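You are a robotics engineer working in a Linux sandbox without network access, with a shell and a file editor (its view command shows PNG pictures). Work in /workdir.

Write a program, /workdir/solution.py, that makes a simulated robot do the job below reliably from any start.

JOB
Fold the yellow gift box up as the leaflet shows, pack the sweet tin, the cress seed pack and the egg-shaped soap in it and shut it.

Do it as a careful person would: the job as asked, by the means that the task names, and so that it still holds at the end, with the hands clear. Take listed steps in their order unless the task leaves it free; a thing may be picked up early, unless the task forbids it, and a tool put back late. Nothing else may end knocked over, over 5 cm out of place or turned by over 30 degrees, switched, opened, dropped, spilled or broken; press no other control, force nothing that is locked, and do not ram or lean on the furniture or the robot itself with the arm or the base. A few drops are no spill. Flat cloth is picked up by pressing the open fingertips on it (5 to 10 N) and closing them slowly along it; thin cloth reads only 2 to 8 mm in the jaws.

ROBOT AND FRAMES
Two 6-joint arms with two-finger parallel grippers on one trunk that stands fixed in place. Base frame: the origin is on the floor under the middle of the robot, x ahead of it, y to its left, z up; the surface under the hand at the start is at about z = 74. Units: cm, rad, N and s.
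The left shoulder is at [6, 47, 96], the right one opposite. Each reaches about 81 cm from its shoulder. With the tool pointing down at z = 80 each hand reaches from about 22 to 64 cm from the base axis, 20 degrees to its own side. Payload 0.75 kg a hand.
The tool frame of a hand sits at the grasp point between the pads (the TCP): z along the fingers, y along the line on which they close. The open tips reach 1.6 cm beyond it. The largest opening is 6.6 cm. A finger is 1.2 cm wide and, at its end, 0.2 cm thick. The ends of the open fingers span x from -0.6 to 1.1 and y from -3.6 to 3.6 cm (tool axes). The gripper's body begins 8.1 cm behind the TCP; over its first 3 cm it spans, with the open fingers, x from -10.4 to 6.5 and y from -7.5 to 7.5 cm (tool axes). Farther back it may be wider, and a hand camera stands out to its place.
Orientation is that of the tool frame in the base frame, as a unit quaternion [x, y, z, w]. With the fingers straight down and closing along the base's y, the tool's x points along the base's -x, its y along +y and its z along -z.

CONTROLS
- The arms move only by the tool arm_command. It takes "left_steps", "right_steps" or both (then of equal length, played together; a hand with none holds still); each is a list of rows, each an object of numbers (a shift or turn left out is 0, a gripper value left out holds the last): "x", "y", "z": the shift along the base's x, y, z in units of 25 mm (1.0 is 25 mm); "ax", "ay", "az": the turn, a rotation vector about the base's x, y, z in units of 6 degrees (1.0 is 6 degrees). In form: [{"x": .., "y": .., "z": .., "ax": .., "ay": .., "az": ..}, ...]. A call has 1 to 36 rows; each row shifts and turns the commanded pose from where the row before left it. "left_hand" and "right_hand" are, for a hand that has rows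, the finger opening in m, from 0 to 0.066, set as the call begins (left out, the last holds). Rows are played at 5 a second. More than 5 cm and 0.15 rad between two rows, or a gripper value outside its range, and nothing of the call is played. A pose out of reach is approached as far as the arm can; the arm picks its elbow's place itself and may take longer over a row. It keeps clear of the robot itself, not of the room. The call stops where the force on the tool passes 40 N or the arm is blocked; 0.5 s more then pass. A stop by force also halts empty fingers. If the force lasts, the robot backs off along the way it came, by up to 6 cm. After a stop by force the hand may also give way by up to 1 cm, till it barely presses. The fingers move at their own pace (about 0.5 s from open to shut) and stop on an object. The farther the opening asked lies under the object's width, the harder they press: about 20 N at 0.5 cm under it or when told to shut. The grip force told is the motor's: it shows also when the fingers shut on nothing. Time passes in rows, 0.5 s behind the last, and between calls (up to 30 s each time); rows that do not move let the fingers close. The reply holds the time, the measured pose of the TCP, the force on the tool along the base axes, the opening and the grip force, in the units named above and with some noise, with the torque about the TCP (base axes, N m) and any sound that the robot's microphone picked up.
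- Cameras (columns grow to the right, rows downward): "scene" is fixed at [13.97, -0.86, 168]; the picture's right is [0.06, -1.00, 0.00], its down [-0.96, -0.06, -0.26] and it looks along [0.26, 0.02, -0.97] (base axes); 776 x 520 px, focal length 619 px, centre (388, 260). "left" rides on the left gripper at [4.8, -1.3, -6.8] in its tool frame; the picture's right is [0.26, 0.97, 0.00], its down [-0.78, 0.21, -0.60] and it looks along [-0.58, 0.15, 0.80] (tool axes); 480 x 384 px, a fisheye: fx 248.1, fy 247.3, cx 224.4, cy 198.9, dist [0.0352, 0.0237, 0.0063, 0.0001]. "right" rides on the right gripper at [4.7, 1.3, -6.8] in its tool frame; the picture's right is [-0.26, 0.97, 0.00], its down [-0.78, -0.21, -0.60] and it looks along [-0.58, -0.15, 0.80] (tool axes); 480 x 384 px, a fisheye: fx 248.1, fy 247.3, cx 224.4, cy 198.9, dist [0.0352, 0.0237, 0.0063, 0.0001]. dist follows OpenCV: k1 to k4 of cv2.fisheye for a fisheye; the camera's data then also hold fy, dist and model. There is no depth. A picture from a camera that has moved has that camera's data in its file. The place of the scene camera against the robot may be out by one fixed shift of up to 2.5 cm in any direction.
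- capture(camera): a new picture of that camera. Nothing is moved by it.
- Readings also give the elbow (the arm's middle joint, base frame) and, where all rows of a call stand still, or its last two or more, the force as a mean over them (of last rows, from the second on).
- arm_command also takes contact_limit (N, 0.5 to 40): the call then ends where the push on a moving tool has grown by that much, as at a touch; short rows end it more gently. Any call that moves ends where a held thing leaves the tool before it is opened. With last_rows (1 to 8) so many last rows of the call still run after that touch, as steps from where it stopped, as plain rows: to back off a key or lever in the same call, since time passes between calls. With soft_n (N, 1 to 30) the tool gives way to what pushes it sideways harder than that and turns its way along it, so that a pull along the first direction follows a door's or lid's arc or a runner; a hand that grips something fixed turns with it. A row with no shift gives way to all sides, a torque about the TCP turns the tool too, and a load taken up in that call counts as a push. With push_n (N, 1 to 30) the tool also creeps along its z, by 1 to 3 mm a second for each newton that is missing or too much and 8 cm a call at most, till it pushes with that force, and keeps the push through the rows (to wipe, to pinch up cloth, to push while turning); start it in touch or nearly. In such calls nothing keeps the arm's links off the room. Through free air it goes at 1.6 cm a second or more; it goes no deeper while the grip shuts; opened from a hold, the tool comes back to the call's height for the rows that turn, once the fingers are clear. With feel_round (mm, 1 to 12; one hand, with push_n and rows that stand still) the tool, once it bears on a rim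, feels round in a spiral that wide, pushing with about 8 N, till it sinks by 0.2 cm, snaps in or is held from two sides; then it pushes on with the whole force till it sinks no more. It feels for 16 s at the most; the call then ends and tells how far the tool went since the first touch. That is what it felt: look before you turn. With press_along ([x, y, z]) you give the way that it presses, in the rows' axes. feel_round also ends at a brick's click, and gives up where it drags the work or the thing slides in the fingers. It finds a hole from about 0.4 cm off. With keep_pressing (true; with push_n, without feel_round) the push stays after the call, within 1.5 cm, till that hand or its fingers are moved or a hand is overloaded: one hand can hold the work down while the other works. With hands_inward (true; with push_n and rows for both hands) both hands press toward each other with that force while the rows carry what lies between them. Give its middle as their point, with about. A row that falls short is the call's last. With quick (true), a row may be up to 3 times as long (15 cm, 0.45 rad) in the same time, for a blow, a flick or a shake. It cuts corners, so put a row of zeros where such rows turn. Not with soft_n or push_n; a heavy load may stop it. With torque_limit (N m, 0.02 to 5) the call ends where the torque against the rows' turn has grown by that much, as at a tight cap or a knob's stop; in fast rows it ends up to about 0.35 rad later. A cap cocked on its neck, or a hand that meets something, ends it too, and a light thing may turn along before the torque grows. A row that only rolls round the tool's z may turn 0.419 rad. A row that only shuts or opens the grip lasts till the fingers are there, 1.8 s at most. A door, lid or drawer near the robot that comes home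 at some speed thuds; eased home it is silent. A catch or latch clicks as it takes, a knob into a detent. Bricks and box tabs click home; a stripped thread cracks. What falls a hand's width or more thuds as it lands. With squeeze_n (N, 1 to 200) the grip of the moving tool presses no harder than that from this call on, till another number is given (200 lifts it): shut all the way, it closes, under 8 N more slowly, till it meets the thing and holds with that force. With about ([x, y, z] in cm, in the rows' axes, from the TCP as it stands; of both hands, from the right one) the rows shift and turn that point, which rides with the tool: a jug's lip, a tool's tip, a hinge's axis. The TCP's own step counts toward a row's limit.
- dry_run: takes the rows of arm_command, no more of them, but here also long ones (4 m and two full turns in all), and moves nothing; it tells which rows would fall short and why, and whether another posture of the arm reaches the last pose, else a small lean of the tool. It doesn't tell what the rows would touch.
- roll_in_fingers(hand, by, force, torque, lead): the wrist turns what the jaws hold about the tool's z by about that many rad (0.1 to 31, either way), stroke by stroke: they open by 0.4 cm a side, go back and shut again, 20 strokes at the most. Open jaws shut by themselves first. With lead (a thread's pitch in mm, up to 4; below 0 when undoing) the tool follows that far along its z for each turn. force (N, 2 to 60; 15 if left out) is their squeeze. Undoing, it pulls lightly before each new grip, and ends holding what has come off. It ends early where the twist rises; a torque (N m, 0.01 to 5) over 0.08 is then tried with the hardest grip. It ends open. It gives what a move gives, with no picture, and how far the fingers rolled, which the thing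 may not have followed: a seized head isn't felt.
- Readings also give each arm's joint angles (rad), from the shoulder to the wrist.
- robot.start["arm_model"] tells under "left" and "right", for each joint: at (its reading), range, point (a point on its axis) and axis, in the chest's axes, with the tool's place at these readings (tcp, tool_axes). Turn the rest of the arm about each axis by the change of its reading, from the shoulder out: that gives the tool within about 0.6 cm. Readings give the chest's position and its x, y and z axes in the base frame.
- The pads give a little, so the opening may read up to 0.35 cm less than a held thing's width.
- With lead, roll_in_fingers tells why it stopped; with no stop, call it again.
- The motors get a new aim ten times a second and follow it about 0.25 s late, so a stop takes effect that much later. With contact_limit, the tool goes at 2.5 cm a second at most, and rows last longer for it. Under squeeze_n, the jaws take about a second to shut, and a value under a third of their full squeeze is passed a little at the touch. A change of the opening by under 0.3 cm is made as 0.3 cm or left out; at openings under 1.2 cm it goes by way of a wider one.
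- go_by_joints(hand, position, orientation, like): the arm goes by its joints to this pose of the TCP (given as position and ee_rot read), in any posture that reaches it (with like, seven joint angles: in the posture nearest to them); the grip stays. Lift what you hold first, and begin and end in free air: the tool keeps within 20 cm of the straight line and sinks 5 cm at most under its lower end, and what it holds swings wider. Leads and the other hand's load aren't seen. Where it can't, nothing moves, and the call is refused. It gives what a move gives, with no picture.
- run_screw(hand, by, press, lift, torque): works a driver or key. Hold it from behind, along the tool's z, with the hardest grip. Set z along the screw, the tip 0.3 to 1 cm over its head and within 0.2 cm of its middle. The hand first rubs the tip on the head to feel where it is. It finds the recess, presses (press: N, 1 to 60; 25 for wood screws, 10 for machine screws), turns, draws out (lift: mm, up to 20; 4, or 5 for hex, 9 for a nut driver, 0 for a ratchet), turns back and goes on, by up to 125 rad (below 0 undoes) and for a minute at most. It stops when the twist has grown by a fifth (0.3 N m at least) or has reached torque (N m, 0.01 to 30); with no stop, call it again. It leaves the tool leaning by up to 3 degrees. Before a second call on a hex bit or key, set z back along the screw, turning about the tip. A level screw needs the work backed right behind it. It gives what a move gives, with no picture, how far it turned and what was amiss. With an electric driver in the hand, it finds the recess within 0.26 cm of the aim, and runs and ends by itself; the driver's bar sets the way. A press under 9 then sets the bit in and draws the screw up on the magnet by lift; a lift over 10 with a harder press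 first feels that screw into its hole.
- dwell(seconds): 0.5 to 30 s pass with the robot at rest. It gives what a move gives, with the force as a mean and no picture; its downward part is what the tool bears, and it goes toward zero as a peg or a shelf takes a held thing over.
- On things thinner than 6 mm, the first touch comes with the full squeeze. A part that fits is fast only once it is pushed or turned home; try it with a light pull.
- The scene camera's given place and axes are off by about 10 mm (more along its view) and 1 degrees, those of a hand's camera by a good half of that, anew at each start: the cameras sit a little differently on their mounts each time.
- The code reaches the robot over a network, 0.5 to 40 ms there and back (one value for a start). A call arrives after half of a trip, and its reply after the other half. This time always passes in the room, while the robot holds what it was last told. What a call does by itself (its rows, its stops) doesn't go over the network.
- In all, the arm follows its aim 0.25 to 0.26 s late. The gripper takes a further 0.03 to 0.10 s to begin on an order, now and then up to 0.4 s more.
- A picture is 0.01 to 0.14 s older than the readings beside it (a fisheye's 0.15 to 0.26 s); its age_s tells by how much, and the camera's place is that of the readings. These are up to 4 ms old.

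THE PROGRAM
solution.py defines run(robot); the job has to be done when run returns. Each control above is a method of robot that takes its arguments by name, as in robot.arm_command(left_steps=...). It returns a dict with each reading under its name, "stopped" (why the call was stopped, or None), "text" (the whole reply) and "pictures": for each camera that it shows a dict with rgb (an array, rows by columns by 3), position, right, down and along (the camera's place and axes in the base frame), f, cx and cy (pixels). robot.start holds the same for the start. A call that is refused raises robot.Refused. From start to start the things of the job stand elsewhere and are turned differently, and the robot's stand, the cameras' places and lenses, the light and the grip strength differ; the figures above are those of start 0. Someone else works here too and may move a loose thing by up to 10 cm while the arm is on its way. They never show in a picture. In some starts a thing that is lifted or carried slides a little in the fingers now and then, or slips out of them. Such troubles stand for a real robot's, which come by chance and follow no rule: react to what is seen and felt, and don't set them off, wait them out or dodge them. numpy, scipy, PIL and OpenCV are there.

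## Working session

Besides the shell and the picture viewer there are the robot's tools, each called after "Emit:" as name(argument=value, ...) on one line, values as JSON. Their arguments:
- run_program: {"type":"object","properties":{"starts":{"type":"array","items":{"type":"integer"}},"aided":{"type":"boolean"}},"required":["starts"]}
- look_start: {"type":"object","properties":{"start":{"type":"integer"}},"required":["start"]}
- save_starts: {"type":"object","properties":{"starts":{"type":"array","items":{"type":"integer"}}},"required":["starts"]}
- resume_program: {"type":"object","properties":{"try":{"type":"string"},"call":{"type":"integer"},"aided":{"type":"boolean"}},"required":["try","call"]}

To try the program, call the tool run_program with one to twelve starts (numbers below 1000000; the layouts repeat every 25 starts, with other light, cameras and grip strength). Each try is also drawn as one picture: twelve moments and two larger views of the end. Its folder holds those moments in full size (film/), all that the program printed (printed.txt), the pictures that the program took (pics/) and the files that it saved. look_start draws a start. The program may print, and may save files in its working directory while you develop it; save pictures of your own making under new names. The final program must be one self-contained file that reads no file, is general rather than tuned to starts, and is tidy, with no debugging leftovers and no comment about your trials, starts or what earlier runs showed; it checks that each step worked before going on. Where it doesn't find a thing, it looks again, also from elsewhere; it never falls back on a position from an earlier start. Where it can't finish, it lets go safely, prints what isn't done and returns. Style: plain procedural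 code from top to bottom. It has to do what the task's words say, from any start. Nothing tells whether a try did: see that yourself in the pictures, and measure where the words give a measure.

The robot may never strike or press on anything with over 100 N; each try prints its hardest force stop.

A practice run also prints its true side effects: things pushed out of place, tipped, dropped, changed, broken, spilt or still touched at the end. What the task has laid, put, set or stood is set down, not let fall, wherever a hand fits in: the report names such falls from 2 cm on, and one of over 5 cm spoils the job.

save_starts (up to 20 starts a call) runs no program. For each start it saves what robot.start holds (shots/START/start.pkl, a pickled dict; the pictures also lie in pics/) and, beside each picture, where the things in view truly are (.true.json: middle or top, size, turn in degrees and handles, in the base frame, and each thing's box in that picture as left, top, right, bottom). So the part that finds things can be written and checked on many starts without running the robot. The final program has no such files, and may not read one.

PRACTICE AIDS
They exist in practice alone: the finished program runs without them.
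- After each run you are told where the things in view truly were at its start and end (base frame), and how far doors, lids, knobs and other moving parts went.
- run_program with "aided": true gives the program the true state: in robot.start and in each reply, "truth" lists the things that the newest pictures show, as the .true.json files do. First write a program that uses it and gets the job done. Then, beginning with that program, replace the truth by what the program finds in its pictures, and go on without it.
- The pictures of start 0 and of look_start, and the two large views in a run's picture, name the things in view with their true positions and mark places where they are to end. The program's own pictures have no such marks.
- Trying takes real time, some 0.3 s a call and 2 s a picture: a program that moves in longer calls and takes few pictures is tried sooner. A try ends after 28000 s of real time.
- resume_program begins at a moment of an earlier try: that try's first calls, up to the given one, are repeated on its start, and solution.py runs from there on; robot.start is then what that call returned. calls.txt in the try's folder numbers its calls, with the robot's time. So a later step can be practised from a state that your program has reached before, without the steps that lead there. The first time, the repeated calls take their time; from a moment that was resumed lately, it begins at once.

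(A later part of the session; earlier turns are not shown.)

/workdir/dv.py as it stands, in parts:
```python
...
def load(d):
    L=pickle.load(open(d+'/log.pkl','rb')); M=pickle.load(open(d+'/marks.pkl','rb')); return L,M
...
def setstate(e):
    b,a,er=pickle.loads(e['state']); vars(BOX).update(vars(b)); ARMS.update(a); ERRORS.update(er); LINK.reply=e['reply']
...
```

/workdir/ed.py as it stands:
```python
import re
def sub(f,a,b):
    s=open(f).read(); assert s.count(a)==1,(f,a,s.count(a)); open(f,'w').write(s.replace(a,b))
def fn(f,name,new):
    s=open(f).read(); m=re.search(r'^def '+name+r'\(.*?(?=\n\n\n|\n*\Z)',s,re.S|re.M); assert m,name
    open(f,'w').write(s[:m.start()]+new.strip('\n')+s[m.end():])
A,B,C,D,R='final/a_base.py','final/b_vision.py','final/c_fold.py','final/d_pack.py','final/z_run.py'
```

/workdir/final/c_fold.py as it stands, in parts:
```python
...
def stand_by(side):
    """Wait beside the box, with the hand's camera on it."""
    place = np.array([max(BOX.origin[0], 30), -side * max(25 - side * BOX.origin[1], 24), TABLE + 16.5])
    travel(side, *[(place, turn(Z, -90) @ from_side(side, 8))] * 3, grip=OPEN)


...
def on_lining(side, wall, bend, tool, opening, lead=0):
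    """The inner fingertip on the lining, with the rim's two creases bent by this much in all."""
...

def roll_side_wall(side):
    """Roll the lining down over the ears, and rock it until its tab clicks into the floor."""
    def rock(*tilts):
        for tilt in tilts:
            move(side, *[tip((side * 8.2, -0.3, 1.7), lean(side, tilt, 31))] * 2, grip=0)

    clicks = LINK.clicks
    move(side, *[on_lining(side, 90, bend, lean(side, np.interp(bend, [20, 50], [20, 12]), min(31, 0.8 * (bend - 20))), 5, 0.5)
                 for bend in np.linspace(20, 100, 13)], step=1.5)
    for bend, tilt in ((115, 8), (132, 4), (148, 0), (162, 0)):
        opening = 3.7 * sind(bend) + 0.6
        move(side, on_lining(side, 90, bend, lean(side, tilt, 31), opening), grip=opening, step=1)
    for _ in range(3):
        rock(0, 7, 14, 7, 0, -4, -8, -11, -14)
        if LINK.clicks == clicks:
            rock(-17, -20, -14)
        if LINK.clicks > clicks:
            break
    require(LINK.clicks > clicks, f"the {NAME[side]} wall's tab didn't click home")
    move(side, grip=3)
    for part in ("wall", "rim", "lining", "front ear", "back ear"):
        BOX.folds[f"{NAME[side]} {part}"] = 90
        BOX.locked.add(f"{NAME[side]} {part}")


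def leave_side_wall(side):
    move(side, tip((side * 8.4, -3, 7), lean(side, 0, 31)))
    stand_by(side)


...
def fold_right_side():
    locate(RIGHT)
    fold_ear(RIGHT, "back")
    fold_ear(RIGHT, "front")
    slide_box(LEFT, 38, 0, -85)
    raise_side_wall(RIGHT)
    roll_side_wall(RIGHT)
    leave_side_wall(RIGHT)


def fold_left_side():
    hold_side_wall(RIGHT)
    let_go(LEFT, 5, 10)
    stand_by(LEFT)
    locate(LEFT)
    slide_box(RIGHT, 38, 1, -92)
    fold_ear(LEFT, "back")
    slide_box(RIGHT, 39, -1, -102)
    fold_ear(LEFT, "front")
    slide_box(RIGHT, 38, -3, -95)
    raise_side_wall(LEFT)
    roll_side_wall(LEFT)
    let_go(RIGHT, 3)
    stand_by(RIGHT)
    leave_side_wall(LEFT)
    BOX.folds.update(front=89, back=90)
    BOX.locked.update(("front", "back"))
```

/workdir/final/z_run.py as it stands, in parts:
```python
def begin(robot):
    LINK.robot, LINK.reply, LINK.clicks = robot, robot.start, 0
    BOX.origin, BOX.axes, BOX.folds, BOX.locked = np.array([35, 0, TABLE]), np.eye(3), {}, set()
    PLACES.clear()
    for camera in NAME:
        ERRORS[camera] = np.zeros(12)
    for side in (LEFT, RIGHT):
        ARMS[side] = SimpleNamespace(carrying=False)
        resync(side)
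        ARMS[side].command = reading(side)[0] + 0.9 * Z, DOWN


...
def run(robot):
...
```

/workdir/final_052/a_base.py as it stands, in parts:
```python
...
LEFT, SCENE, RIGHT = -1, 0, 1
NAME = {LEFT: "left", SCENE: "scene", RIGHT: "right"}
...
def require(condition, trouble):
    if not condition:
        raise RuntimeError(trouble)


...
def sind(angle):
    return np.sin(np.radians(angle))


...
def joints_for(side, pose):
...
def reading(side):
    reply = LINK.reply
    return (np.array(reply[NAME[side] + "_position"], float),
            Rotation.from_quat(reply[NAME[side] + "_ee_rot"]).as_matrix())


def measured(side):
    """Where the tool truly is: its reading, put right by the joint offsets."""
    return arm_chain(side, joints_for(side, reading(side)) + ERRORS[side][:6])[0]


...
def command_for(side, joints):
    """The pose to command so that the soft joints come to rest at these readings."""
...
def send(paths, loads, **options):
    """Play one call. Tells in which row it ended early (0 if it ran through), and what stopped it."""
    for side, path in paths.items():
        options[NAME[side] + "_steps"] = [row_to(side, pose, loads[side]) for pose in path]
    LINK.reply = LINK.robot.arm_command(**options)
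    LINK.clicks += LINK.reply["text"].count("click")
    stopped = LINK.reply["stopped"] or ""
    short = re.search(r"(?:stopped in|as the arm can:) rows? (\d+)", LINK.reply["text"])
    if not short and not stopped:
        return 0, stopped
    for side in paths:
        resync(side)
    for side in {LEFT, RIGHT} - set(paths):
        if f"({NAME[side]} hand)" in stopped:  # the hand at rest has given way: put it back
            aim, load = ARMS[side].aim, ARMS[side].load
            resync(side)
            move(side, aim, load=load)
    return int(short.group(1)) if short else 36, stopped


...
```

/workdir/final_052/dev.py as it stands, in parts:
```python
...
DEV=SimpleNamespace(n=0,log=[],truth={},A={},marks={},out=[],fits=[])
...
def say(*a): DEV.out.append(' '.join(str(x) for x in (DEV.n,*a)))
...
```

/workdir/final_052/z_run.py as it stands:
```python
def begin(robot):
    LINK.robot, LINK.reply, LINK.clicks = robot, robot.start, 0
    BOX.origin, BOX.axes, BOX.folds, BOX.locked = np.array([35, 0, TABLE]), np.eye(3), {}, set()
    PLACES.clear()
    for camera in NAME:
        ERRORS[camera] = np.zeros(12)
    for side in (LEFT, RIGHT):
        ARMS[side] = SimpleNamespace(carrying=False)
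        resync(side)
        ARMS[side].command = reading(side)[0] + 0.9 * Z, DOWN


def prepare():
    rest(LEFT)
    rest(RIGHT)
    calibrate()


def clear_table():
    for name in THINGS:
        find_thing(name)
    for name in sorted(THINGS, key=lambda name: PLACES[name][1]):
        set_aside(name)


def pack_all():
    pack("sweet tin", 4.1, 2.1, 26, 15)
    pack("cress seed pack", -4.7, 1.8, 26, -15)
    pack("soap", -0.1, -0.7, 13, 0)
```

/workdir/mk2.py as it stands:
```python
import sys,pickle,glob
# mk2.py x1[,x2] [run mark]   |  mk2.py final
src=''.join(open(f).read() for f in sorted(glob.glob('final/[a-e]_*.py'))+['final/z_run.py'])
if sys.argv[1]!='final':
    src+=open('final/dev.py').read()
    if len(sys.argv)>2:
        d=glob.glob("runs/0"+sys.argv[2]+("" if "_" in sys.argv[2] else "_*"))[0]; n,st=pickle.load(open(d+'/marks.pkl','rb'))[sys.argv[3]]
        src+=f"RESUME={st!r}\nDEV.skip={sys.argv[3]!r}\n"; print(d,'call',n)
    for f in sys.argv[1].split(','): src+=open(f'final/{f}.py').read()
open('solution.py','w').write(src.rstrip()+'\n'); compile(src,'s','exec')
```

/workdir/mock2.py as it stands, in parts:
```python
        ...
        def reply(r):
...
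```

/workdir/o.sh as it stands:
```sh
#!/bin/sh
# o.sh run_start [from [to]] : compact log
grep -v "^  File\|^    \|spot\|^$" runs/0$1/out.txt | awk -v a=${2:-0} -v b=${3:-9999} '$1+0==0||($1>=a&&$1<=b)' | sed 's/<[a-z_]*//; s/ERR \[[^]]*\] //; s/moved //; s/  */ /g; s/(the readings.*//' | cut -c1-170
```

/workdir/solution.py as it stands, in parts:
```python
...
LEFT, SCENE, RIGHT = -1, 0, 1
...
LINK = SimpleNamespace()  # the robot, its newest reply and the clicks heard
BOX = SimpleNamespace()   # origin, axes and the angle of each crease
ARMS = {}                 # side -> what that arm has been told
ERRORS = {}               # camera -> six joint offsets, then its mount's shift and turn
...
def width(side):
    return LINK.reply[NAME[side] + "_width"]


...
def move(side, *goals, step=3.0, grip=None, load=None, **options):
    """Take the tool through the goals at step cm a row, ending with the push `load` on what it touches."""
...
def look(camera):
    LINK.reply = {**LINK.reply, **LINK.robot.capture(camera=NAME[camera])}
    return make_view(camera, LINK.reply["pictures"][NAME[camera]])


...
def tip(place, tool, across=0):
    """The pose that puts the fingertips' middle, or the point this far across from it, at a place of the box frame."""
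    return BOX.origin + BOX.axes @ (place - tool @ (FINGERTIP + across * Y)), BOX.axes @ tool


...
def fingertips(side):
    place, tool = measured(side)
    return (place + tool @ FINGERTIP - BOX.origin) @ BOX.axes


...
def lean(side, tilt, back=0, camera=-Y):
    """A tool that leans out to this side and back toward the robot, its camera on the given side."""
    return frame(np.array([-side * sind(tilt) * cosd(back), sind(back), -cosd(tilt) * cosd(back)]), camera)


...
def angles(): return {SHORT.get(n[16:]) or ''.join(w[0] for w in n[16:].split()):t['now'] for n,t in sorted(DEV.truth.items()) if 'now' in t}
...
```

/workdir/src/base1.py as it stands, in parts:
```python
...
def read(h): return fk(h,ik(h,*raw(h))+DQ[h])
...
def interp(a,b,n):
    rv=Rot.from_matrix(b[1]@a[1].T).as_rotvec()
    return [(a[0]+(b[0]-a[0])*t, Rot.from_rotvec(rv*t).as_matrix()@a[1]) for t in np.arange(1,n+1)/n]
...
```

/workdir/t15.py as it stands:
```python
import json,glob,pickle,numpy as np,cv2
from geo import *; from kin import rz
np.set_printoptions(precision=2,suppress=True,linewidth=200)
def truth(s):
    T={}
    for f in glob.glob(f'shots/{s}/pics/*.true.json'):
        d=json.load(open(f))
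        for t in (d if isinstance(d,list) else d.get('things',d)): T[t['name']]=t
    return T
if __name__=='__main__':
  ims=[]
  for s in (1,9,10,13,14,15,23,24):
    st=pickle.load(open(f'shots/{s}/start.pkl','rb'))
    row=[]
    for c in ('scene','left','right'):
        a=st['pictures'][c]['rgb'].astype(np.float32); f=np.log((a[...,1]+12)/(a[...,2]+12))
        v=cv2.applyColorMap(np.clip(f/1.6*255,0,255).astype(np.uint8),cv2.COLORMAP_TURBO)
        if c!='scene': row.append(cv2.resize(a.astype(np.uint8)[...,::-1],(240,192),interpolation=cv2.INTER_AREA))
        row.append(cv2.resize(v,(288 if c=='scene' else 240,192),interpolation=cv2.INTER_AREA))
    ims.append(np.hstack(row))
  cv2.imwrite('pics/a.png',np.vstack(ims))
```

```bash
cd /workdir
cat > mk3.py <<'E'
import sys,pickle,glob,subprocess
# mk3.py x2,x4 54_start29 297  : resume state from any arm call
subprocess.run(['python','mk2.py','x2'])
from dv import *
d='runs/0'+sys.argv[2]; n=int(sys.argv[3]); L,M=load(d); e=next(e for e in L if e['n']==n); setstate(e)
pl=[pickle.loads(v[1])[-1] for v in M.values() if v[0]<=n]
st=pickle.dumps((n,vars(BOX),ARMS,ERRORS,e['reply'],0,pl[-1] if pl else None))
src=''.join(open(f).read() for f in sorted(glob.glob('final/[a-e]_*.py'))+['final/z_run.py','final/dev.py'])+f"RESUME={st!r}\nDEV.skip=None\n"
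for f in sys.argv[1].split(','): src+=open(f'final/{f}.py').read()
open('solution.py','w').write(src); compile(src,'s','exec'); print(d,n)
E
cat > final/x4.py <<'E'
def main():
    side=LEFT
    def show(tag):
        t=LINK.reply['text']; look(SCENE); A=angles(); say(tag,width(side),fingertips(side).round(1),*[f'{k}={A[k]}' for k in('low','lwt','liw','F','B','rwt')],DEV.truth['yellow gift box']['tilt'])
    def rock(*tilts,w=1.7,grip=0):
        for tilt in tilts:
            move(side, *[tip((side * 8.2, -0.3, w), lean(side, tilt, 31))] * 2, grip=grip); show(tilt)
    show('start')
    rock(0,7,14,7,0,-4,-8,-11,-14)
    if not LINK.clicks:
        rock(-8,grip=1.3,w=2.4); rock(0,7,grip=1.3,w=2.4); rock(7,w=2.4)
        rock(0,-4,-8,-11,-14)
E
python mk3.py x2,x4 54_start29 297; grep -n "^ *29[678]" runs/054_start29/calls.txt | cut -c1-120
```

```text
runs/054_start29 297
296:296 558.8 s arm_command
297:297 560.1 s arm_command
298:298 561.0 s arm_command
```

Emit:
resume_program(try="054_start29", call=297, aided=true)

```text
start 29: the program ran to its end; ended at 560 s after 1 calls; force stops 0; side effects: gift box right side is still touched; gift box right inner is still touched; gift box left inner is still touched; gift box front is still touched; picture: runs/055_start29/film.png
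truly, at the start (base frame, cm): yellow gift box middle [36.5, 2.5, 74.1], turned -95.0 degrees; sweet tin middle [57.5, 12.4, 75.1], turned 88.0 degrees; yellow gift box inside top [36.9, 2.5, 74.2], turned -95.0 degrees; cress seed pack middle [33.0, 27.1, 74.9], turned 175.0 degrees; egg-shaped soap middle [40.4, -23.4, 74.9], turned 108.0 degrees; yellow gift box right outer wall middle [35.6, -8.7, 74.1], turned to -0.0 degrees (shut 90.0, open 0.0); yellow gift box right wall top middle [35.4, -11.5, 74.1], turned to -0.0 degrees (shut 90.0, open 0.0); yellow gift box right front ear middle [28.1, -7.4, 74.1], turned to -0.0 degrees (shut 90.0, open 0.0); yellow gift box right inner wall middle [35.1, -14.2, 74.1], turned to -0.0 degrees (shut 90.0, open 0.0); yellow gift box left inner wall middle [37.9, 19.2, 74.1], turned to 0.0 degrees (shut 90.0, open 0.0); yellow gift box right back ear middle [43.1, -8.6, 74.1], turned to 0.0 degrees (shut 90.0, open 0.0); yellow gift box left wall top middle [37.6, 16.5, 74.1], turned to 0.0 degrees (shut 90.0, open 0.0); yellow gift box left outer wall middle [37.4, 13.7, 74.1], turned to 0.0 degrees (shut 90.0, open 0.0); yellow gift box front wall middle [28.9, 3.1, 74.1], turned to -0.0 degrees (shut 90.0, open 0.0); yellow gift box left front ear middle [29.8, 13.6, 74.1], turned to -0.0 degrees (shut 90.0, open 0.0); yellow gift box back wall middle [44.2, 1.9, 74.1], turned to -0.0 degrees (shut 90.0, open 0.0)
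truly, at the end (base frame, cm): yellow gift box middle [37.6, -3.6, 74.1], turned -95.0 degrees; sweet tin middle [44.1, -46.5, 74.9], turned 88.0 degrees; yellow gift box inside top [38.0, -3.6, 74.2], turned -95.0 degrees; cress seed pack middle [53.1, -45.8, 74.9], turned 150.0 degrees; egg-shaped soap middle [35.4, -46.5, 74.9], turned 29.0 degrees; yellow gift box left inner wall middle [38.3, 3.8, 76.8], turned to 66.1 degrees (shut 90.0, open 0.0); yellow gift box left outer wall middle [38.4, 5.0, 76.7], turned to 89.2 degrees (shut 90.0, open 0.0); yellow gift box left front ear middle [35.4, 5.1, 76.6], turned to 89.4 degrees (shut 90.0, open 0.0); yellow gift box left wall top middle [38.4, 4.8, 79.3], turned to 97.0 degrees (shut 90.0, open 0.0); yellow gift box right front ear middle [33.8, -11.6, 76.6], turned to 89.8 degrees (shut 90.0, open 0.0); yellow gift box right wall top middle [36.8, -11.8, 79.3], turned to 88.5 degrees (shut 90.0, open 0.0); yellow gift box right inner wall middle [36.8, -11.6, 76.8], turned to 92.0 degrees (shut 90.0, open 0.0); yellow gift box right outer wall middle [36.7, -12.1, 76.7], turned to 90.4 degrees (shut 90.0, open 0.0); yellow gift box left back ear middle [41.3, 4.5, 76.6], turned to 89.4 degrees (shut 90.0, open 0.0); yellow gift box right back ear middle [39.7, -12.1, 76.6], turned to 89.8 degrees (shut 90.0, open 0.0); yellow gift box front wall middle [32.4, -3.1, 76.7], turned to 88.5 degrees (shut 90.0, open 0.0)
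truly, parts that move: yellow gift box right outer wall turns from 90 (shut) to 0 (open) degrees: -0 at the start, -0.4 to 90.5 on the way, 90.4 at the end; yellow gift box right wall top turns from 90 (shut) to 0 (open) degrees: -0 at the start, -0 to 103.8 on the way, 88.5 at the end; yellow gift box right front ear turns from 90 (shut) to 0 (open) degrees: -0 at the start, -59.9 to 172 on the way, 89.8 at the end; yellow gift box right inner wall turns from 90 (shut) to 0 (open) degrees: -0 at the start, -0 to 117.6 on the way, 92 at the end; yellow gift box left inner wall turns from 90 (shut) to 0 (open) degrees: 0 at the start, 0 to 66.1 on the way, 66.1 at the end; yellow gift box right back ear turns from 90 (shut) to 0 (open) degrees: 0 at the start, -6.1 to 172 on the way, 89.8 at the end; yellow gift box left wall top turns from 90 (shut) to 0 (open) degrees: 0 at the start, 0 to 103.3 on the way, 97 at the end; yellow gift box left outer wall turns from 90 (shut) to 0 (open) degrees: 0 at the start, 0 to 90.6 on the way, 89.2 at the end
FAILED 298 KeyError('B')
```

```bash
cd /workdir && sed -i "s/{A\[k\]}/{A.get(k)}/; s/look(SCENE); A/look(SCENE); look(RIGHT); A/" final/x4.py && python mk3.py x2,x4 54_start29 297
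```

```text
runs/054_start29 297
```

Emit:
resume_program(try="054_start29", call=297, aided=true)

```text
start 29: the program ran to its end; ended at 580 s after 56 calls; force stops 0; side effects: gift box right side is still touched; gift box right inner is still touched; gift box left side is still touched; gift box left inner is still touched; gift box front is still touched; picture: runs/056_start29/film.png
truly, at the start (base frame, cm): yellow gift box middle [36.5, 2.5, 74.1], turned -95.0 degrees; sweet tin middle [57.5, 12.4, 75.1], turned 88.0 degrees; yellow gift box inside top [36.9, 2.5, 74.2], turned -95.0 degrees; cress seed pack middle [33.0, 27.1, 74.9], turned 175.0 degrees; egg-shaped soap middle [40.4, -23.4, 74.9], turned 108.0 degrees; yellow gift box right outer wall middle [35.6, -8.7, 74.1], turned to -0.0 degrees (shut 90.0, open 0.0); yellow gift box right wall top middle [35.4, -11.5, 74.1], turned to -0.0 degrees (shut 90.0, open 0.0); yellow gift box right front ear middle [28.1, -7.4, 74.1], turned to -0.0 degrees (shut 90.0, open 0.0); yellow gift box right inner wall middle [35.1, -14.2, 74.1], turned to -0.0 degrees (shut 90.0, open 0.0); yellow gift box left inner wall middle [37.9, 19.2, 74.1], turned to 0.0 degrees (shut 90.0, open 0.0); yellow gift box right back ear middle [43.1, -8.6, 74.1], turned to 0.0 degrees (shut 90.0, open 0.0); yellow gift box left wall top middle [37.6, 16.5, 74.1], turned to 0.0 degrees (shut 90.0, open 0.0); yellow gift box left outer wall middle [37.4, 13.7, 74.1], turned to 0.0 degrees (shut 90.0, open 0.0); yellow gift box front wall middle [28.9, 3.1, 74.1], turned to -0.0 degrees (shut 90.0, open 0.0); yellow gift box left front ear middle [29.8, 13.6, 74.1], turned to -0.0 degrees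 (shut 90.0, open 0.0); yellow gift box back wall middle [44.2, 1.9, 74.1], turned to -0.0 degrees (shut 90.0, open 0.0)
truly, at the end (base frame, cm): yellow gift box middle [37.8, -3.5, 74.2], turned -96.0 degrees; sweet tin middle [44.1, -46.5, 74.9], turned 88.0 degrees; yellow gift box inside top [38.2, -3.6, 74.3], turned -96.0 degrees; cress seed pack middle [53.1, -45.8, 74.9], turned 150.0 degrees; egg-shaped soap middle [35.4, -46.5, 74.9], turned 29.0 degrees; yellow gift box left inner wall middle [38.6, 4.5, 76.9], turned to 85.5 degrees (shut 90.0, open 0.0); yellow gift box left outer wall middle [38.7, 5.0, 76.9], turned to 90.5 degrees (shut 90.0, open 0.0); yellow gift box left front ear middle [35.7, 5.1, 76.8], turned to 90.0 degrees (shut 90.0, open 0.0); yellow gift box left wall top middle [38.7, 4.7, 79.4], turned to 95.0 degrees (shut 90.0, open 0.0); yellow gift box right front ear middle [33.9, -11.5, 76.6], turned to 89.6 degrees (shut 90.0, open 0.0); yellow gift box right wall top middle [36.8, -11.8, 79.3], turned to 90.3 degrees (shut 90.0, open 0.0); yellow gift box right inner wall middle [36.9, -11.6, 76.8], turned to 90.2 degrees (shut 90.0, open 0.0); yellow gift box right outer wall middle [36.8, -12.1, 76.7], turned to 90.1 degrees (shut 90.0, open 0.0); yellow gift box left back ear middle [41.6, 4.4, 76.7], turned to 90.0 degrees (shut 90.0, open 0.0); yellow gift box right back ear middle [39.7, -12.2, 76.6], turned to 89.6 degrees (shut 90.0, open 0.0); yellow gift box front wall middle [32.6, -3.0, 76.7], turned to 88.3 degrees (shut 90.0, open 0.0)
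truly, parts that move: yellow gift box right outer wall turns from 90 (shut) to 0 (open) degrees: -0 at the start, -0 to 90.5 on the way, 90.1 at the end; yellow gift box right wall top turns from 90 (shut) to 0 (open) degrees: -0 at the start, -0 to 90.3 on the way, 90.3 at the end; yellow gift box right front ear turns from 90 (shut) to 0 (open) degrees: -0 at the start, -0 to 90 on the way, 89.6 at the end; yellow gift box right inner wall turns from 90 (shut) to 0 (open) degrees: -0 at the start, -0 to 92 on the way, 90.2 at the end; yellow gift box left inner wall turns from 90 (shut) to 0 (open) degrees: 0 at the start, 0 to 117.7 on the way, 85.5 at the end; yellow gift box right back ear turns from 90 (shut) to 0 (open) degrees: 0 at the start, 0 to 90 on the way, 89.6 at the end; yellow gift box left wall top turns from 90 (shut) to 0 (open) degrees: 0 at the start, 0 to 97 on the way, 95 at the end; yellow gift box left outer wall turns from 90 (shut) to 0 (open) degrees: 0 at the start, 0 to 90.5 on the way, 90.5 at the end
```

```bash
cd /workdir && ./o.sh 56_start29
```

```text
299 start 1.76 [-7.5 -0.2 2.1] low=89.2 lwt=97.0 liw=66.1 F=88.5 B=None rwt=88.5 0
302 0 0.53 [-8. 0. 2.] low=89.8 lwt=72.2 liw=108.1 F=88.3 B=None rwt=89.0 0
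305 7 0.65 [-8. -0.1 2. ] low=89.8 lwt=68.7 liw=111.5 F=88.3 B=None rwt=89.0 0
308 14 1.03 [-7.9 -0.2 2.1] low=89.9 lwt=57.2 liw=117.7 F=88.3 B=None rwt=89.1 0
311 7 0.63 [-8.1 -0.3 2. ] low=89.8 lwt=69.2 liw=111.0 F=88.3 B=None rwt=89.3 0
314 0 0.53 [-8.2 -0.2 2. ] low=90.0 lwt=75.4 liw=104.9 F=88.4 B=None rwt=89.3 0
317 -4 0.55 [-8.2 -0.2 2. ] low=90.5 lwt=78.5 liw=102.0 F=88.4 B=None rwt=89.3 0
320 -8 0.63 [-8.2 -0.1 2. ] low=90.5 lwt=81.2 liw=99.3 F=88.4 B=None rwt=89.4 0
323 -11 0.7 [-8.1 0. 2.3] low=90.5 lwt=83.6 liw=97.0 F=88.4 B=None rwt=89.6 1
326 -14 0.76 [-8.1 0.2 2.7] low=90.5 lwt=85.2 liw=95.3 F=88.3 B=None rwt=90.0 3
329 -8 1.27 [-8.1 -0.4 2.2] low=89.5 lwt=84.1 liw=95.0 F=88.0 B=None rwt=89.9 0
332 0 1.27 [-8.1 -0.2 2.3] low=89.5 lwt=84.1 liw=95.0 F=88.0 B=None rwt=89.9 0
335 7 1.27 [-8.1 -0.3 2.3] low=89.5 lwt=84.1 liw=95.0 F=88.0 B=None rwt=89.9 0
338 7 0.65 [-8.1 -0.4 2.3] low=89.5 lwt=85.4 liw=95.1 F=88.1 B=None rwt=89.9 0
339 >> ['heard: click']
341 0 0.54 [-8.1 -0.2 2.3] low=90.4 lwt=89.8 liw=90.7 F=88.4 B=None rwt=90.0 0
344 -4 0.57 [-8.1 -0.2 2.2] low=90.5 lwt=91.0 liw=89.6 F=88.4 B=None rwt=90.0 0
347 -8 0.65 [-8.1 -0. 2.2] low=90.5 lwt=92.5 liw=88.1 F=88.3 B=None rwt=90.0 0
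350 -11 0.76 [-8.1 0. 2.3] low=90.5 lwt=93.8 liw=86.8 F=88.3 B=None rwt=90.2 0
353 -14 0.9 [-8.2 0.1 2.3] low=90.5 lwt=95.0 liw=85.5 F=88.3 B=None rwt=90.3 1
```

```bash
cd /workdir
python - <<'E'
from ed import *
fn(A,'resync','''
def resync(side, stopped):
    """A stop leaves the arm at ease where it is; after a row that fell short, its command is its reading."""
    arm = ARMS[side]
    arm.aim, arm.drift, arm.load = measured(side), np.zeros(6), np.zeros(3)
    arm.command = command_for(side, joints_for(side, reading(side))) if stopped else reading(side)
''')
sub(A,'''    for side in paths:
        resync(side)
    for side in {LEFT, RIGHT} - set(paths):
        if f"({NAME[side]} hand)" in stopped:  # the hand at rest has given way: put it back
            aim, load = ARMS[side].aim, ARMS[side].load
            resync(side)
''','''    for side in paths:
        resync(side, stopped)
    for side in {LEFT, RIGHT} - set(paths):
        if stopped:  # the hand at rest has eased off too: put it back
            aim, load = ARMS[side].aim, ARMS[side].load
            resync(side, stopped)
''')
sub(R,"resync(side)\n","resync(side, False)\n")
fn(C,'roll_side_wall','''
def roll_side_wall(side):
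    """Roll the lining down over the ears, then pinch and rock the wall, which works its tab into the floor."""
    def astride(tilt):
        return tip((side * 8.2, -0.3, 1.7), lean(side, tilt, 31))

    clicks = LINK.clicks
    move(side, *[on_lining(side, 90, bend, lean(side, np.interp(bend, [20, 50], [20, 12]), min(31, 0.8 * (bend - 20))), 5, 0.5)
                 for bend in np.linspace(20, 100, 13)], step=1.5)
    for bend, tilt in ((115, 8), (132, 4), (148, 0), (162, 0)):
        opening = 3.7 * sind(bend) + 0.6
        move(side, on_lining(side, 90, bend, lean(side, tilt, 31), opening), grip=opening, step=1)
    for _ in range(6):
        for tilt in (0, 7, 14, 7, 0, -4, -8):
            move(side, *[astride(tilt)] * 2, grip=0)
        move(side, *[astride(-8)] * 2, astride(0), grip=1.3)
        if LINK.clicks > clicks:
            break
    require(LINK.clicks > clicks, f"the {NAME[side]} wall's tab didn't click home")
    for part in ("wall", "rim", "lining", "front ear", "back ear"):
        BOX.folds[f"{NAME[side]} {part}"] = 90
        BOX.locked.add(f"{NAME[side]} {part}")
    move(side, *[astride(0)] * 2, tip((side * 8.4, -3, 7), lean(side, 4, 31)), grip=3)
    stand_by(side)
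''')
s=open(C).read()
import re
s=re.sub(r'def leave_side_wall.*?\n\n\n','',s,flags=re.S,count=1)
s=s.replace("    leave_side_wall(RIGHT)\n","").replace("    leave_side_wall(LEFT)\n","")
open(C,'w').write(s)
E
python mk2.py x2 && python mock2.py 10 17 | grep -i "hands\|FAIL\|Error" | cut -c1-200 | head -20
```

```text
17 roll_side_wall:986<fold_left_side:1045 {'hands': (0.9, 'rrail', 'lrail')}
17 roll_side_wall:990<fold_left_side:1045 {'hands': (0.8, 'rrail', 'lrail')}
17 roll_side_wall:990<fold_left_side:1045 {'hands': (0.7, 'lrail', 'rrail')}
17 roll_side_wall:990<fold_left_side:1045 {'hands': (0.6, 'lrail', 'rrail')}
17 roll_side_wall:990<fold_left_side:1045 {'hands': (1.0, 'lrail', 'rrail')}
17 roll_side_wall:993<fold_left_side:1045 {'hands': (1.5, 'rrail', 'lrail')}
17 roll_side_wall:993<fold_left_side:1045 {'hands': (1.9, 'lrail', 'rrail')}
17 roll_side_wall:993<fold_left_side:1045 {'hands': (1.5, 'rrail', 'lrail')}
17 roll_side_wall:993<fold_left_side:1045 {'hands': (0.8, 'rrail', 'lrail')}
17 roll_side_wall:993<fold_left_side:1045 {'hands': (1.0, 'lrail', 'rrail')}
17 roll_side_wall:994<fold_left_side:1045 {'hands': (0.8, 'rrail', 'lrail')}
17 roll_side_wall:1001<fold_left_side:1045 {'hands': (1.5, 'rrail', 'lrail')}
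```

```bash
cd /workdir && cat > t40.py <<'E'
from dv import *
import kin
G=dict(vars(kin)); G['HANDS']=('left','right'); exec(open('src/chk.py').read(),G)
def gap(P): G['WORST'].clear(); G['check']({NAME[k]:P(k) for k in(-1,1)},{NAME[k]:width(k) for k in(-1,1)}); return G['WORST'].get('hands',(9,'',''))
for d in sorted(sum((glob.glob('runs/0'+a) for a in sys.argv[1:]),[])):
    L,M=load(d); R={}
    for e in L:
        if e['call']!='arm_command': continue
        setstate(e)
        if np.linalg.norm(reading(1)[0]-reading(-1)[0])>26: continue
        stage=next((k for k,v in M.items() if v[0]>=e['n']),'?')
        g=gap(lambda k:ARMS[k].command)
        if 'other arm' in e['reply']['text']: print('   refused',e['n'],g,gap(reading)); break
        if g[0]<1.2 and g[0]<R.get(stage,(9,))[0]: R[stage]=(g[0],gap(reading)[0],gap(measured)[0],e['n'],g[1][1:],g[2][1:])
    print(d[5:],R)
E
python t40.py 52_* 54_* | tr -d "'(),"
```

```text
052_start1 {fold_left_side: -1.0 -0.3 0.5 595 rail rail}
052_start10 {fold_left_side: -0.8 0.1 0.7 327 rail rail}
052_start12 {fold_left_side: -1.2 -0.4 0.5 310 rail rail}
052_start14 {fold_left_side: 0.4 0.8 0.7 281 rail rail}
052_start16 {fold_left_side: -0.3 0.3 0.8 303 rail rail}
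052_start19 {fold_left_side: -0.9 -0.4 0.7 302 rail rail}
052_start2 {fold_left_side: -0.0 0.5 0.7 407 rail rail}
052_start5 {fold_left_side: -0.6 0.3 0.7 396 rail rail}
   refused 343 -0.1 rrail lbody 1.3 rfinger1 lrail
054_start1 {raise_back_wall: 1.1 1.1 1.9 170 d405 rail ?: -1.1 -0.5 0.6 330 rail rail}
054_start2 {fold_left_side: -0.1 0.6 0.8 291 rail rail}
054_start25 {fold_left_side: -0.8 -0.1 0.4 327 rail rail}
054_start28 {fold_left_side: -0.2 0.2 0.8 290 rail rail}
054_start29 {?: -0.2 0.3 0.6 306 rail rail}
054_start31 {fold_left_side: 0.2 0.8 0.5 322 rail rail}
054_start32 {fold_left_side: -0.1 0.4 0.3 311 rail rail}
054_start33 {fold_left_side: -0.1 0.5 0.5 312 rail rail}
054_start34 {fold_left_side: -0.9 -0.2 0.9 292 rail rail}
054_start36 {fold_left_side: 0.4 1.0 0.8 294 rail rail}
```

Emit:
run_program(starts=[1,29,32,38,40,43,45,46,47,48,49], aided=true)

```text
start 1: the program ran to its end; ended at 824 s after 454 calls; force stops 0; side effects: none; picture: runs/057_start1/film.png
truly, at the start (base frame, cm): yellow gift box middle [29.3, -13.2, 74.1], turned -67.0 degrees; sweet tin middle [35.6, 13.5, 74.9], turned 12.0 degrees; yellow gift box inside top [29.7, -13.0, 74.2], turned -67.0 degrees; cress seed pack middle [32.6, 22.7, 74.9], turned -89.0 degrees; egg-shaped soap middle [43.2, -31.6, 74.9], turned -1.0 degrees; yellow gift box left lid wing middle [39.8, 1.7, 74.1], turned to 0.0 degrees (shut 90.0, open 0.0); yellow gift box left back ear middle [32.1, -0.5, 74.1], turned to 0.0 degrees (shut 90.0, open 0.0); yellow gift box left inner wall middle [22.8, 2.3, 74.1], turned to -0.0 degrees (shut 90.0, open 0.0); yellow gift box left wall top middle [23.8, -0.3, 74.1], turned to -0.0 degrees (shut 90.0, open 0.0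); yellow gift box left outer wall middle [24.9, -2.9, 74.1], turned to -0.0 degrees (shut 90.0, open 0.0); yellow gift box lid middle [43.4, -7.2, 74.1], turned to -0.0 degrees (shut 90.0, open 0.0); yellow gift box back wall middle [36.4, -10.2, 74.1], turned to -0.0 degrees (shut 90.0, open 0.0); yellow gift box tuck flap middle [50.1, -4.4, 74.1], turned to -0.0 degrees (shut 90.0, open 0.0); yellow gift box left front ear middle [18.3, -6.4, 74.1], turned to -0.0 degrees (shut 90.0, open 0.0); yellow gift box right outer wall middle [33.7, -23.5, 74.1], turned to -0.0 degrees (shut 90.0, open 0.0); yellow gift box front wall middle [22.2, -16.2, 74.1], turned to 0.0 degrees (shut 90.0, open 0.0)
truly, at the end (base frame, cm): yellow gift box inside top [38.2, 7.1, 74.2], turned -94.0 degrees; yellow gift box left wall top middle [38.5, 15.5, 79.3], turned to 90.0 degrees (shut 90.0, open 0.0); yellow gift box left outer wall middle [38.5, 15.7, 76.7], turned to 89.5 degrees (shut 90.0, open 0.0); yellow gift box left lid wing middle [38.4, 14.8, 77.2], turned to 90.6 degrees (shut 90.0, open 0.0); yellow gift box left inner wall middle [38.5, 15.2, 76.8], turned to 89.2 degrees (shut 90.0, open 0.0); yellow gift box lid middle [37.8, 7.1, 79.1], turned to 91.0 degrees (shut 90.0, open 0.0); yellow gift box front wall middle [32.7, 7.5, 76.7], turned to 89.2 degrees (shut 90.0, open 0.0); yellow gift box tuck flap middle [32.9, 7.5, 76.6], turned to 88.5 degrees (shut 90.0, open 0.0); yellow gift box back wall middle [42.9, 6.7, 76.7], turned to 91.3 degrees (shut 90.0, open 0.0)
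truly, parts that move: yellow gift box left lid wing turns from 90 (shut) to 0 (open) degrees: 0 at the start, 0 to 172 on the way, 90.6 at the end; yellow gift box left back ear turns from 90 (shut) to 0 (open) degrees: 0 at the start, 0 to 172.1 on the way, 89.4 at the end; yellow gift box left inner wall turns from 90 (shut) to 0 (open) degrees: -0 at the start, -0 to 104.1 on the way, 89.2 at the end; yellow gift box left wall top turns from 90 (shut) to 0 (open) degrees: -0 at the start, -0 to 103.4 on the way, 90 at the end; yellow gift box left outer wall turns from 90 (shut) to 0 (open) degrees: -0 at the start, -0 to 90.5 on the way, 89.5 at the end; yellow gift box lid turns from 90 (shut) to 0 (open) degrees: -0 at the start, -0.8 to 91.1 on the way, 91 at the end; yellow gift box back wall turns from 90 (shut) to 0 (open) degrees: -0 at the start, -0 to 93.3 on the way, 91.3 at the end; yellow gift box tuck flap turns from 90 (shut) to 0 (open) degrees: -0 at the start, -0 to 155.2 on the way, 88.5 at the end

start 29: the program ran to its end; ended at 875 s after 478 calls; force stops 0; side effects: none; picture: runs/057_start29/film.png
truly, at the start (base frame, cm): yellow gift box middle [36.5, 2.5, 74.1], turned -95.0 degrees; sweet tin middle [57.5, 12.4, 75.1], turned 88.0 degrees; yellow gift box inside top [36.9, 2.5, 74.2], turned -95.0 degrees; cress seed pack middle [33.0, 27.1, 74.9], turned 175.0 degrees; egg-shaped soap middle [40.4, -23.4, 74.9], turned 108.0 degrees; yellow gift box right outer wall middle [35.6, -8.7, 74.1], turned to -0.0 degrees (shut 90.0, open 0.0); yellow gift box right wall top middle [35.4, -11.5, 74.1], turned to -0.0 degrees (shut 90.0, open 0.0); yellow gift box right front ear middle [28.1, -7.4,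 74.1], turned to -0.0 degrees (shut 90.0, open 0.0); yellow gift box right inner wall middle [35.1, -14.2, 74.1], turned to -0.0 degrees (shut 90.0, open 0.0); yellow gift box left inner wall middle [37.9, 19.2, 74.1], turned to 0.0 degrees (shut 90.0, open 0.0); yellow gift box right back ear middle [43.1, -8.6, 74.1], turned to 0.0 degrees (shut 90.0, open 0.0); yellow gift box left wall top middle [37.6, 16.5, 74.1], turned to 0.0 degrees (shut 90.0, open 0.0); yellow gift box left outer wall middle [37.4, 13.7, 74.1], turned to 0.0 degrees (shut 90.0, open 0.0); yellow gift box front wall middle [28.9, 3.1, 74.1], turned to -0.0 degrees (shut 90.0, open 0.0); yellow gift box left front ear middle [29.8, 13.6, 74.1], turned to -0.0 degrees (shut 90.0, open 0.0); yellow gift box back wall middle [44.2, 1.9, 74.1], turned to -0.0 degrees (shut 90.0, open 0.0)
truly, at the end (base frame, cm): yellow gift box inside top [37.4, 7.4, 74.2], turned -95.0 degrees; yellow gift box left wall top middle [37.7, 15.8, 79.3], turned to 87.2 degrees (shut 90.0, open 0.0); yellow gift box left outer wall middle [37.7, 16.0, 76.7], turned to 89.5 degrees (shut 90.0, open 0.0); yellow gift box left lid wing middle [37.5, 15.2, 77.2], turned to 90.4 degrees (shut 90.0, open 0.0); yellow gift box left inner wall middle [37.7, 15.5, 76.8], turned to 92.0 degrees (shut 90.0, open 0.0); yellow gift box lid middle [37.0, 7.4, 79.1], turned to 90.6 degrees (shut 90.0, open 0.0); yellow gift box front wall middle [31.9, 7.9, 76.7], turned to 89.1 degrees (shut 90.0, open 0.0); yellow gift box tuck flap middle [32.1, 7.8, 76.7], turned to 88.9 degrees (shut 90.0, open 0.0); yellow gift box back wall middle [42.0, 7.0, 76.7], turned to 91.3 degrees (shut 90.0, open 0.0)
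truly, parts that move: yellow gift box right outer wall turns from 90 (shut) to 0 (open) degrees: -0 at the start, -0 to 90.5 on the way, 89.5 at the end; yellow gift box right wall top turns from 90 (shut) to 0 (open) degrees: -0 at the start, -0 to 103.5 on the way, 88.1 at the end; yellow gift box right front ear turns from 90 (shut) to 0 (open) degrees: -0 at the start, -52.4 to 172 on the way, 89.4 at the end; yellow gift box right inner wall turns from 90 (shut) to 0 (open) degrees: -0 at the start, -0 to 114.9 on the way, 91.1 at the end; yellow gift box left inner wall turns from 90 (shut) to 0 (open) degrees: 0 at the start, 0 to 109.9 on the way, 92 at the end; yellow gift box right back ear turns from 90 (shut) to 0 (open) degrees: 0 at the start, -6 to 172 on the way, 89.5 at the end; yellow gift box left wall top turns from 90 (shut) to 0 (open) degrees: 0 at the start, 0 to 103 on the way, 87.2 at the end; yellow gift box left outer wall turns from 90 (shut) to 0 (open) degrees: 0 at the start, 0 to 90.6 on the way, 89.5 at the end

start 32: the program ran to its end; ended at 848 s after 469 calls; force stops 0; side effects: none; picture: runs/057_start32/film.png
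truly, at the start (base frame, cm): yellow gift box middle [36.1, -10.5, 74.1], turned -76.0 degrees; sweet tin middle [33.4, 15.4, 74.9], turned -123.0 degrees; yellow gift box inside top [36.5, -10.4, 74.2], turned -76.0 degrees; cress seed pack middle [45.2, 14.4, 74.9], turned -173.0 degrees; egg-shaped soap middle [48.3, -29.2, 74.9], turned -86.0 degrees; yellow gift box left inner wall middle [32.2, 5.8, 74.1], turned to -0.0 degrees (shut 90.0, open 0.0); yellow gift box right inner wall middle [40.1, -26.8, 74.1], turned to -0.0 degrees (shut 90.0, open 0.0); yellow gift box right wall top middle [39.5, -24.1, 74.1], turned to -0.0 degrees (shut 90.0, open 0.0); yellow gift box left wall top middle [32.8, 3.1, 74.1], turned to -0.0 degrees (shut 90.0, open 0.0); yellow gift box right outer wall middle [38.8, -21.4, 74.1], turned to -0.0 degrees (shut 90.0, open 0.0); yellow gift box left outer wall middle [33.5, 0.4, 74.1], turned to -0.0 degrees (shut 90.0, open 0.0); yellow gift box left back ear middle [41.0, 1.5, 74.1], turned to 0.0 degrees (shut 90.0, open 0.0); yellow gift box right back ear middle [46.0, -19.0, 74.1], turned to 0.0 degrees (shut 90.0, open 0.0); yellow gift box right front ear middle [31.3, -22.5, 74.1], turned to -0.0 degrees (shut 90.0, open 0.0); yellow gift box left front ear middle [26.3, -2.0, 74.1], turned to -0.0 degrees (shut 90.0, open 0.0); yellow gift box left lid wing middle [48.9, 2.6, 74.1], turned to 0.0 degrees (shut 90.0, open 0.0)
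truly, at the end (base frame, cm): yellow gift box inside top [38.2, 6.9, 74.2], turned -96.0 degrees; yellow gift box left wall top middle [38.6, 15.3, 79.3], turned to 89.2 degrees (shut 90.0, open 0.0); yellow gift box left outer wall middle [38.6, 15.5, 76.7], turned to 89.5 degrees (shut 90.0, open 0.0); yellow gift box left inner wall middle [38.6, 15.0, 76.8], turned to 89.9 degrees (shut 90.0, open 0.0); yellow gift box lid middle [37.8, 7.0, 79.1], turned to 90.6 degrees (shut 90.0, open 0.0); yellow gift box front wall middle [32.7, 7.5, 76.7], turned to 89.0 degrees (shut 90.0, open 0.0); yellow gift box tuck flap middle [32.9, 7.5, 76.6], turned to 88.9 degrees (shut 90.0, open 0.0); yellow gift box back wall middle [42.8, 6.5, 76.7], turned to 91.4 degrees (shut 90.0, open 0.0)
truly, parts that move: yellow gift box left inner wall turns from 90 (shut) to 0 (open) degrees: -0 at the start, -0 to 114.4 on the way, 89.9 at the end; yellow gift box right inner wall turns from 90 (shut) to 0 (open) degrees: -0 at the start, -0 to 109.7 on the way, 88.2 at the end; yellow gift box right wall top turns from 90 (shut) to 0 (open) degrees: -0 at the start, -0 to 103.7 on the way, 91 at the end; yellow gift box left wall top turns from 90 (shut) to 0 (open) degrees: -0 at the start, -0 to 103.5 on the way, 89.2 at the end; yellow gift box right outer wall turns from 90 (shut) to 0 (open) degrees: -0 at the start, -0 to 90.5 on the way, 89.5 at the end; yellow gift box left outer wall turns from 90 (shut) to 0 (open) degrees: -0 at the start, -0 to 90.5 on the way, 89.5 at the end; yellow gift box left back ear turns from 90 (shut) to 0 (open) degrees: 0 at the start, 0 to 172 on the way, 89.4 at the end; yellow gift box right back ear turns from 90 (shut) to 0 (open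) degrees: 0 at the start, -6 to 172 on the way, 89.5 at the end

start 38: the program ran to its end; ended at 537 s after 283 calls; force stops 0; side effects: gift box back is still touched; gift box right inner is still touched; picture: runs/057_start38/film.png
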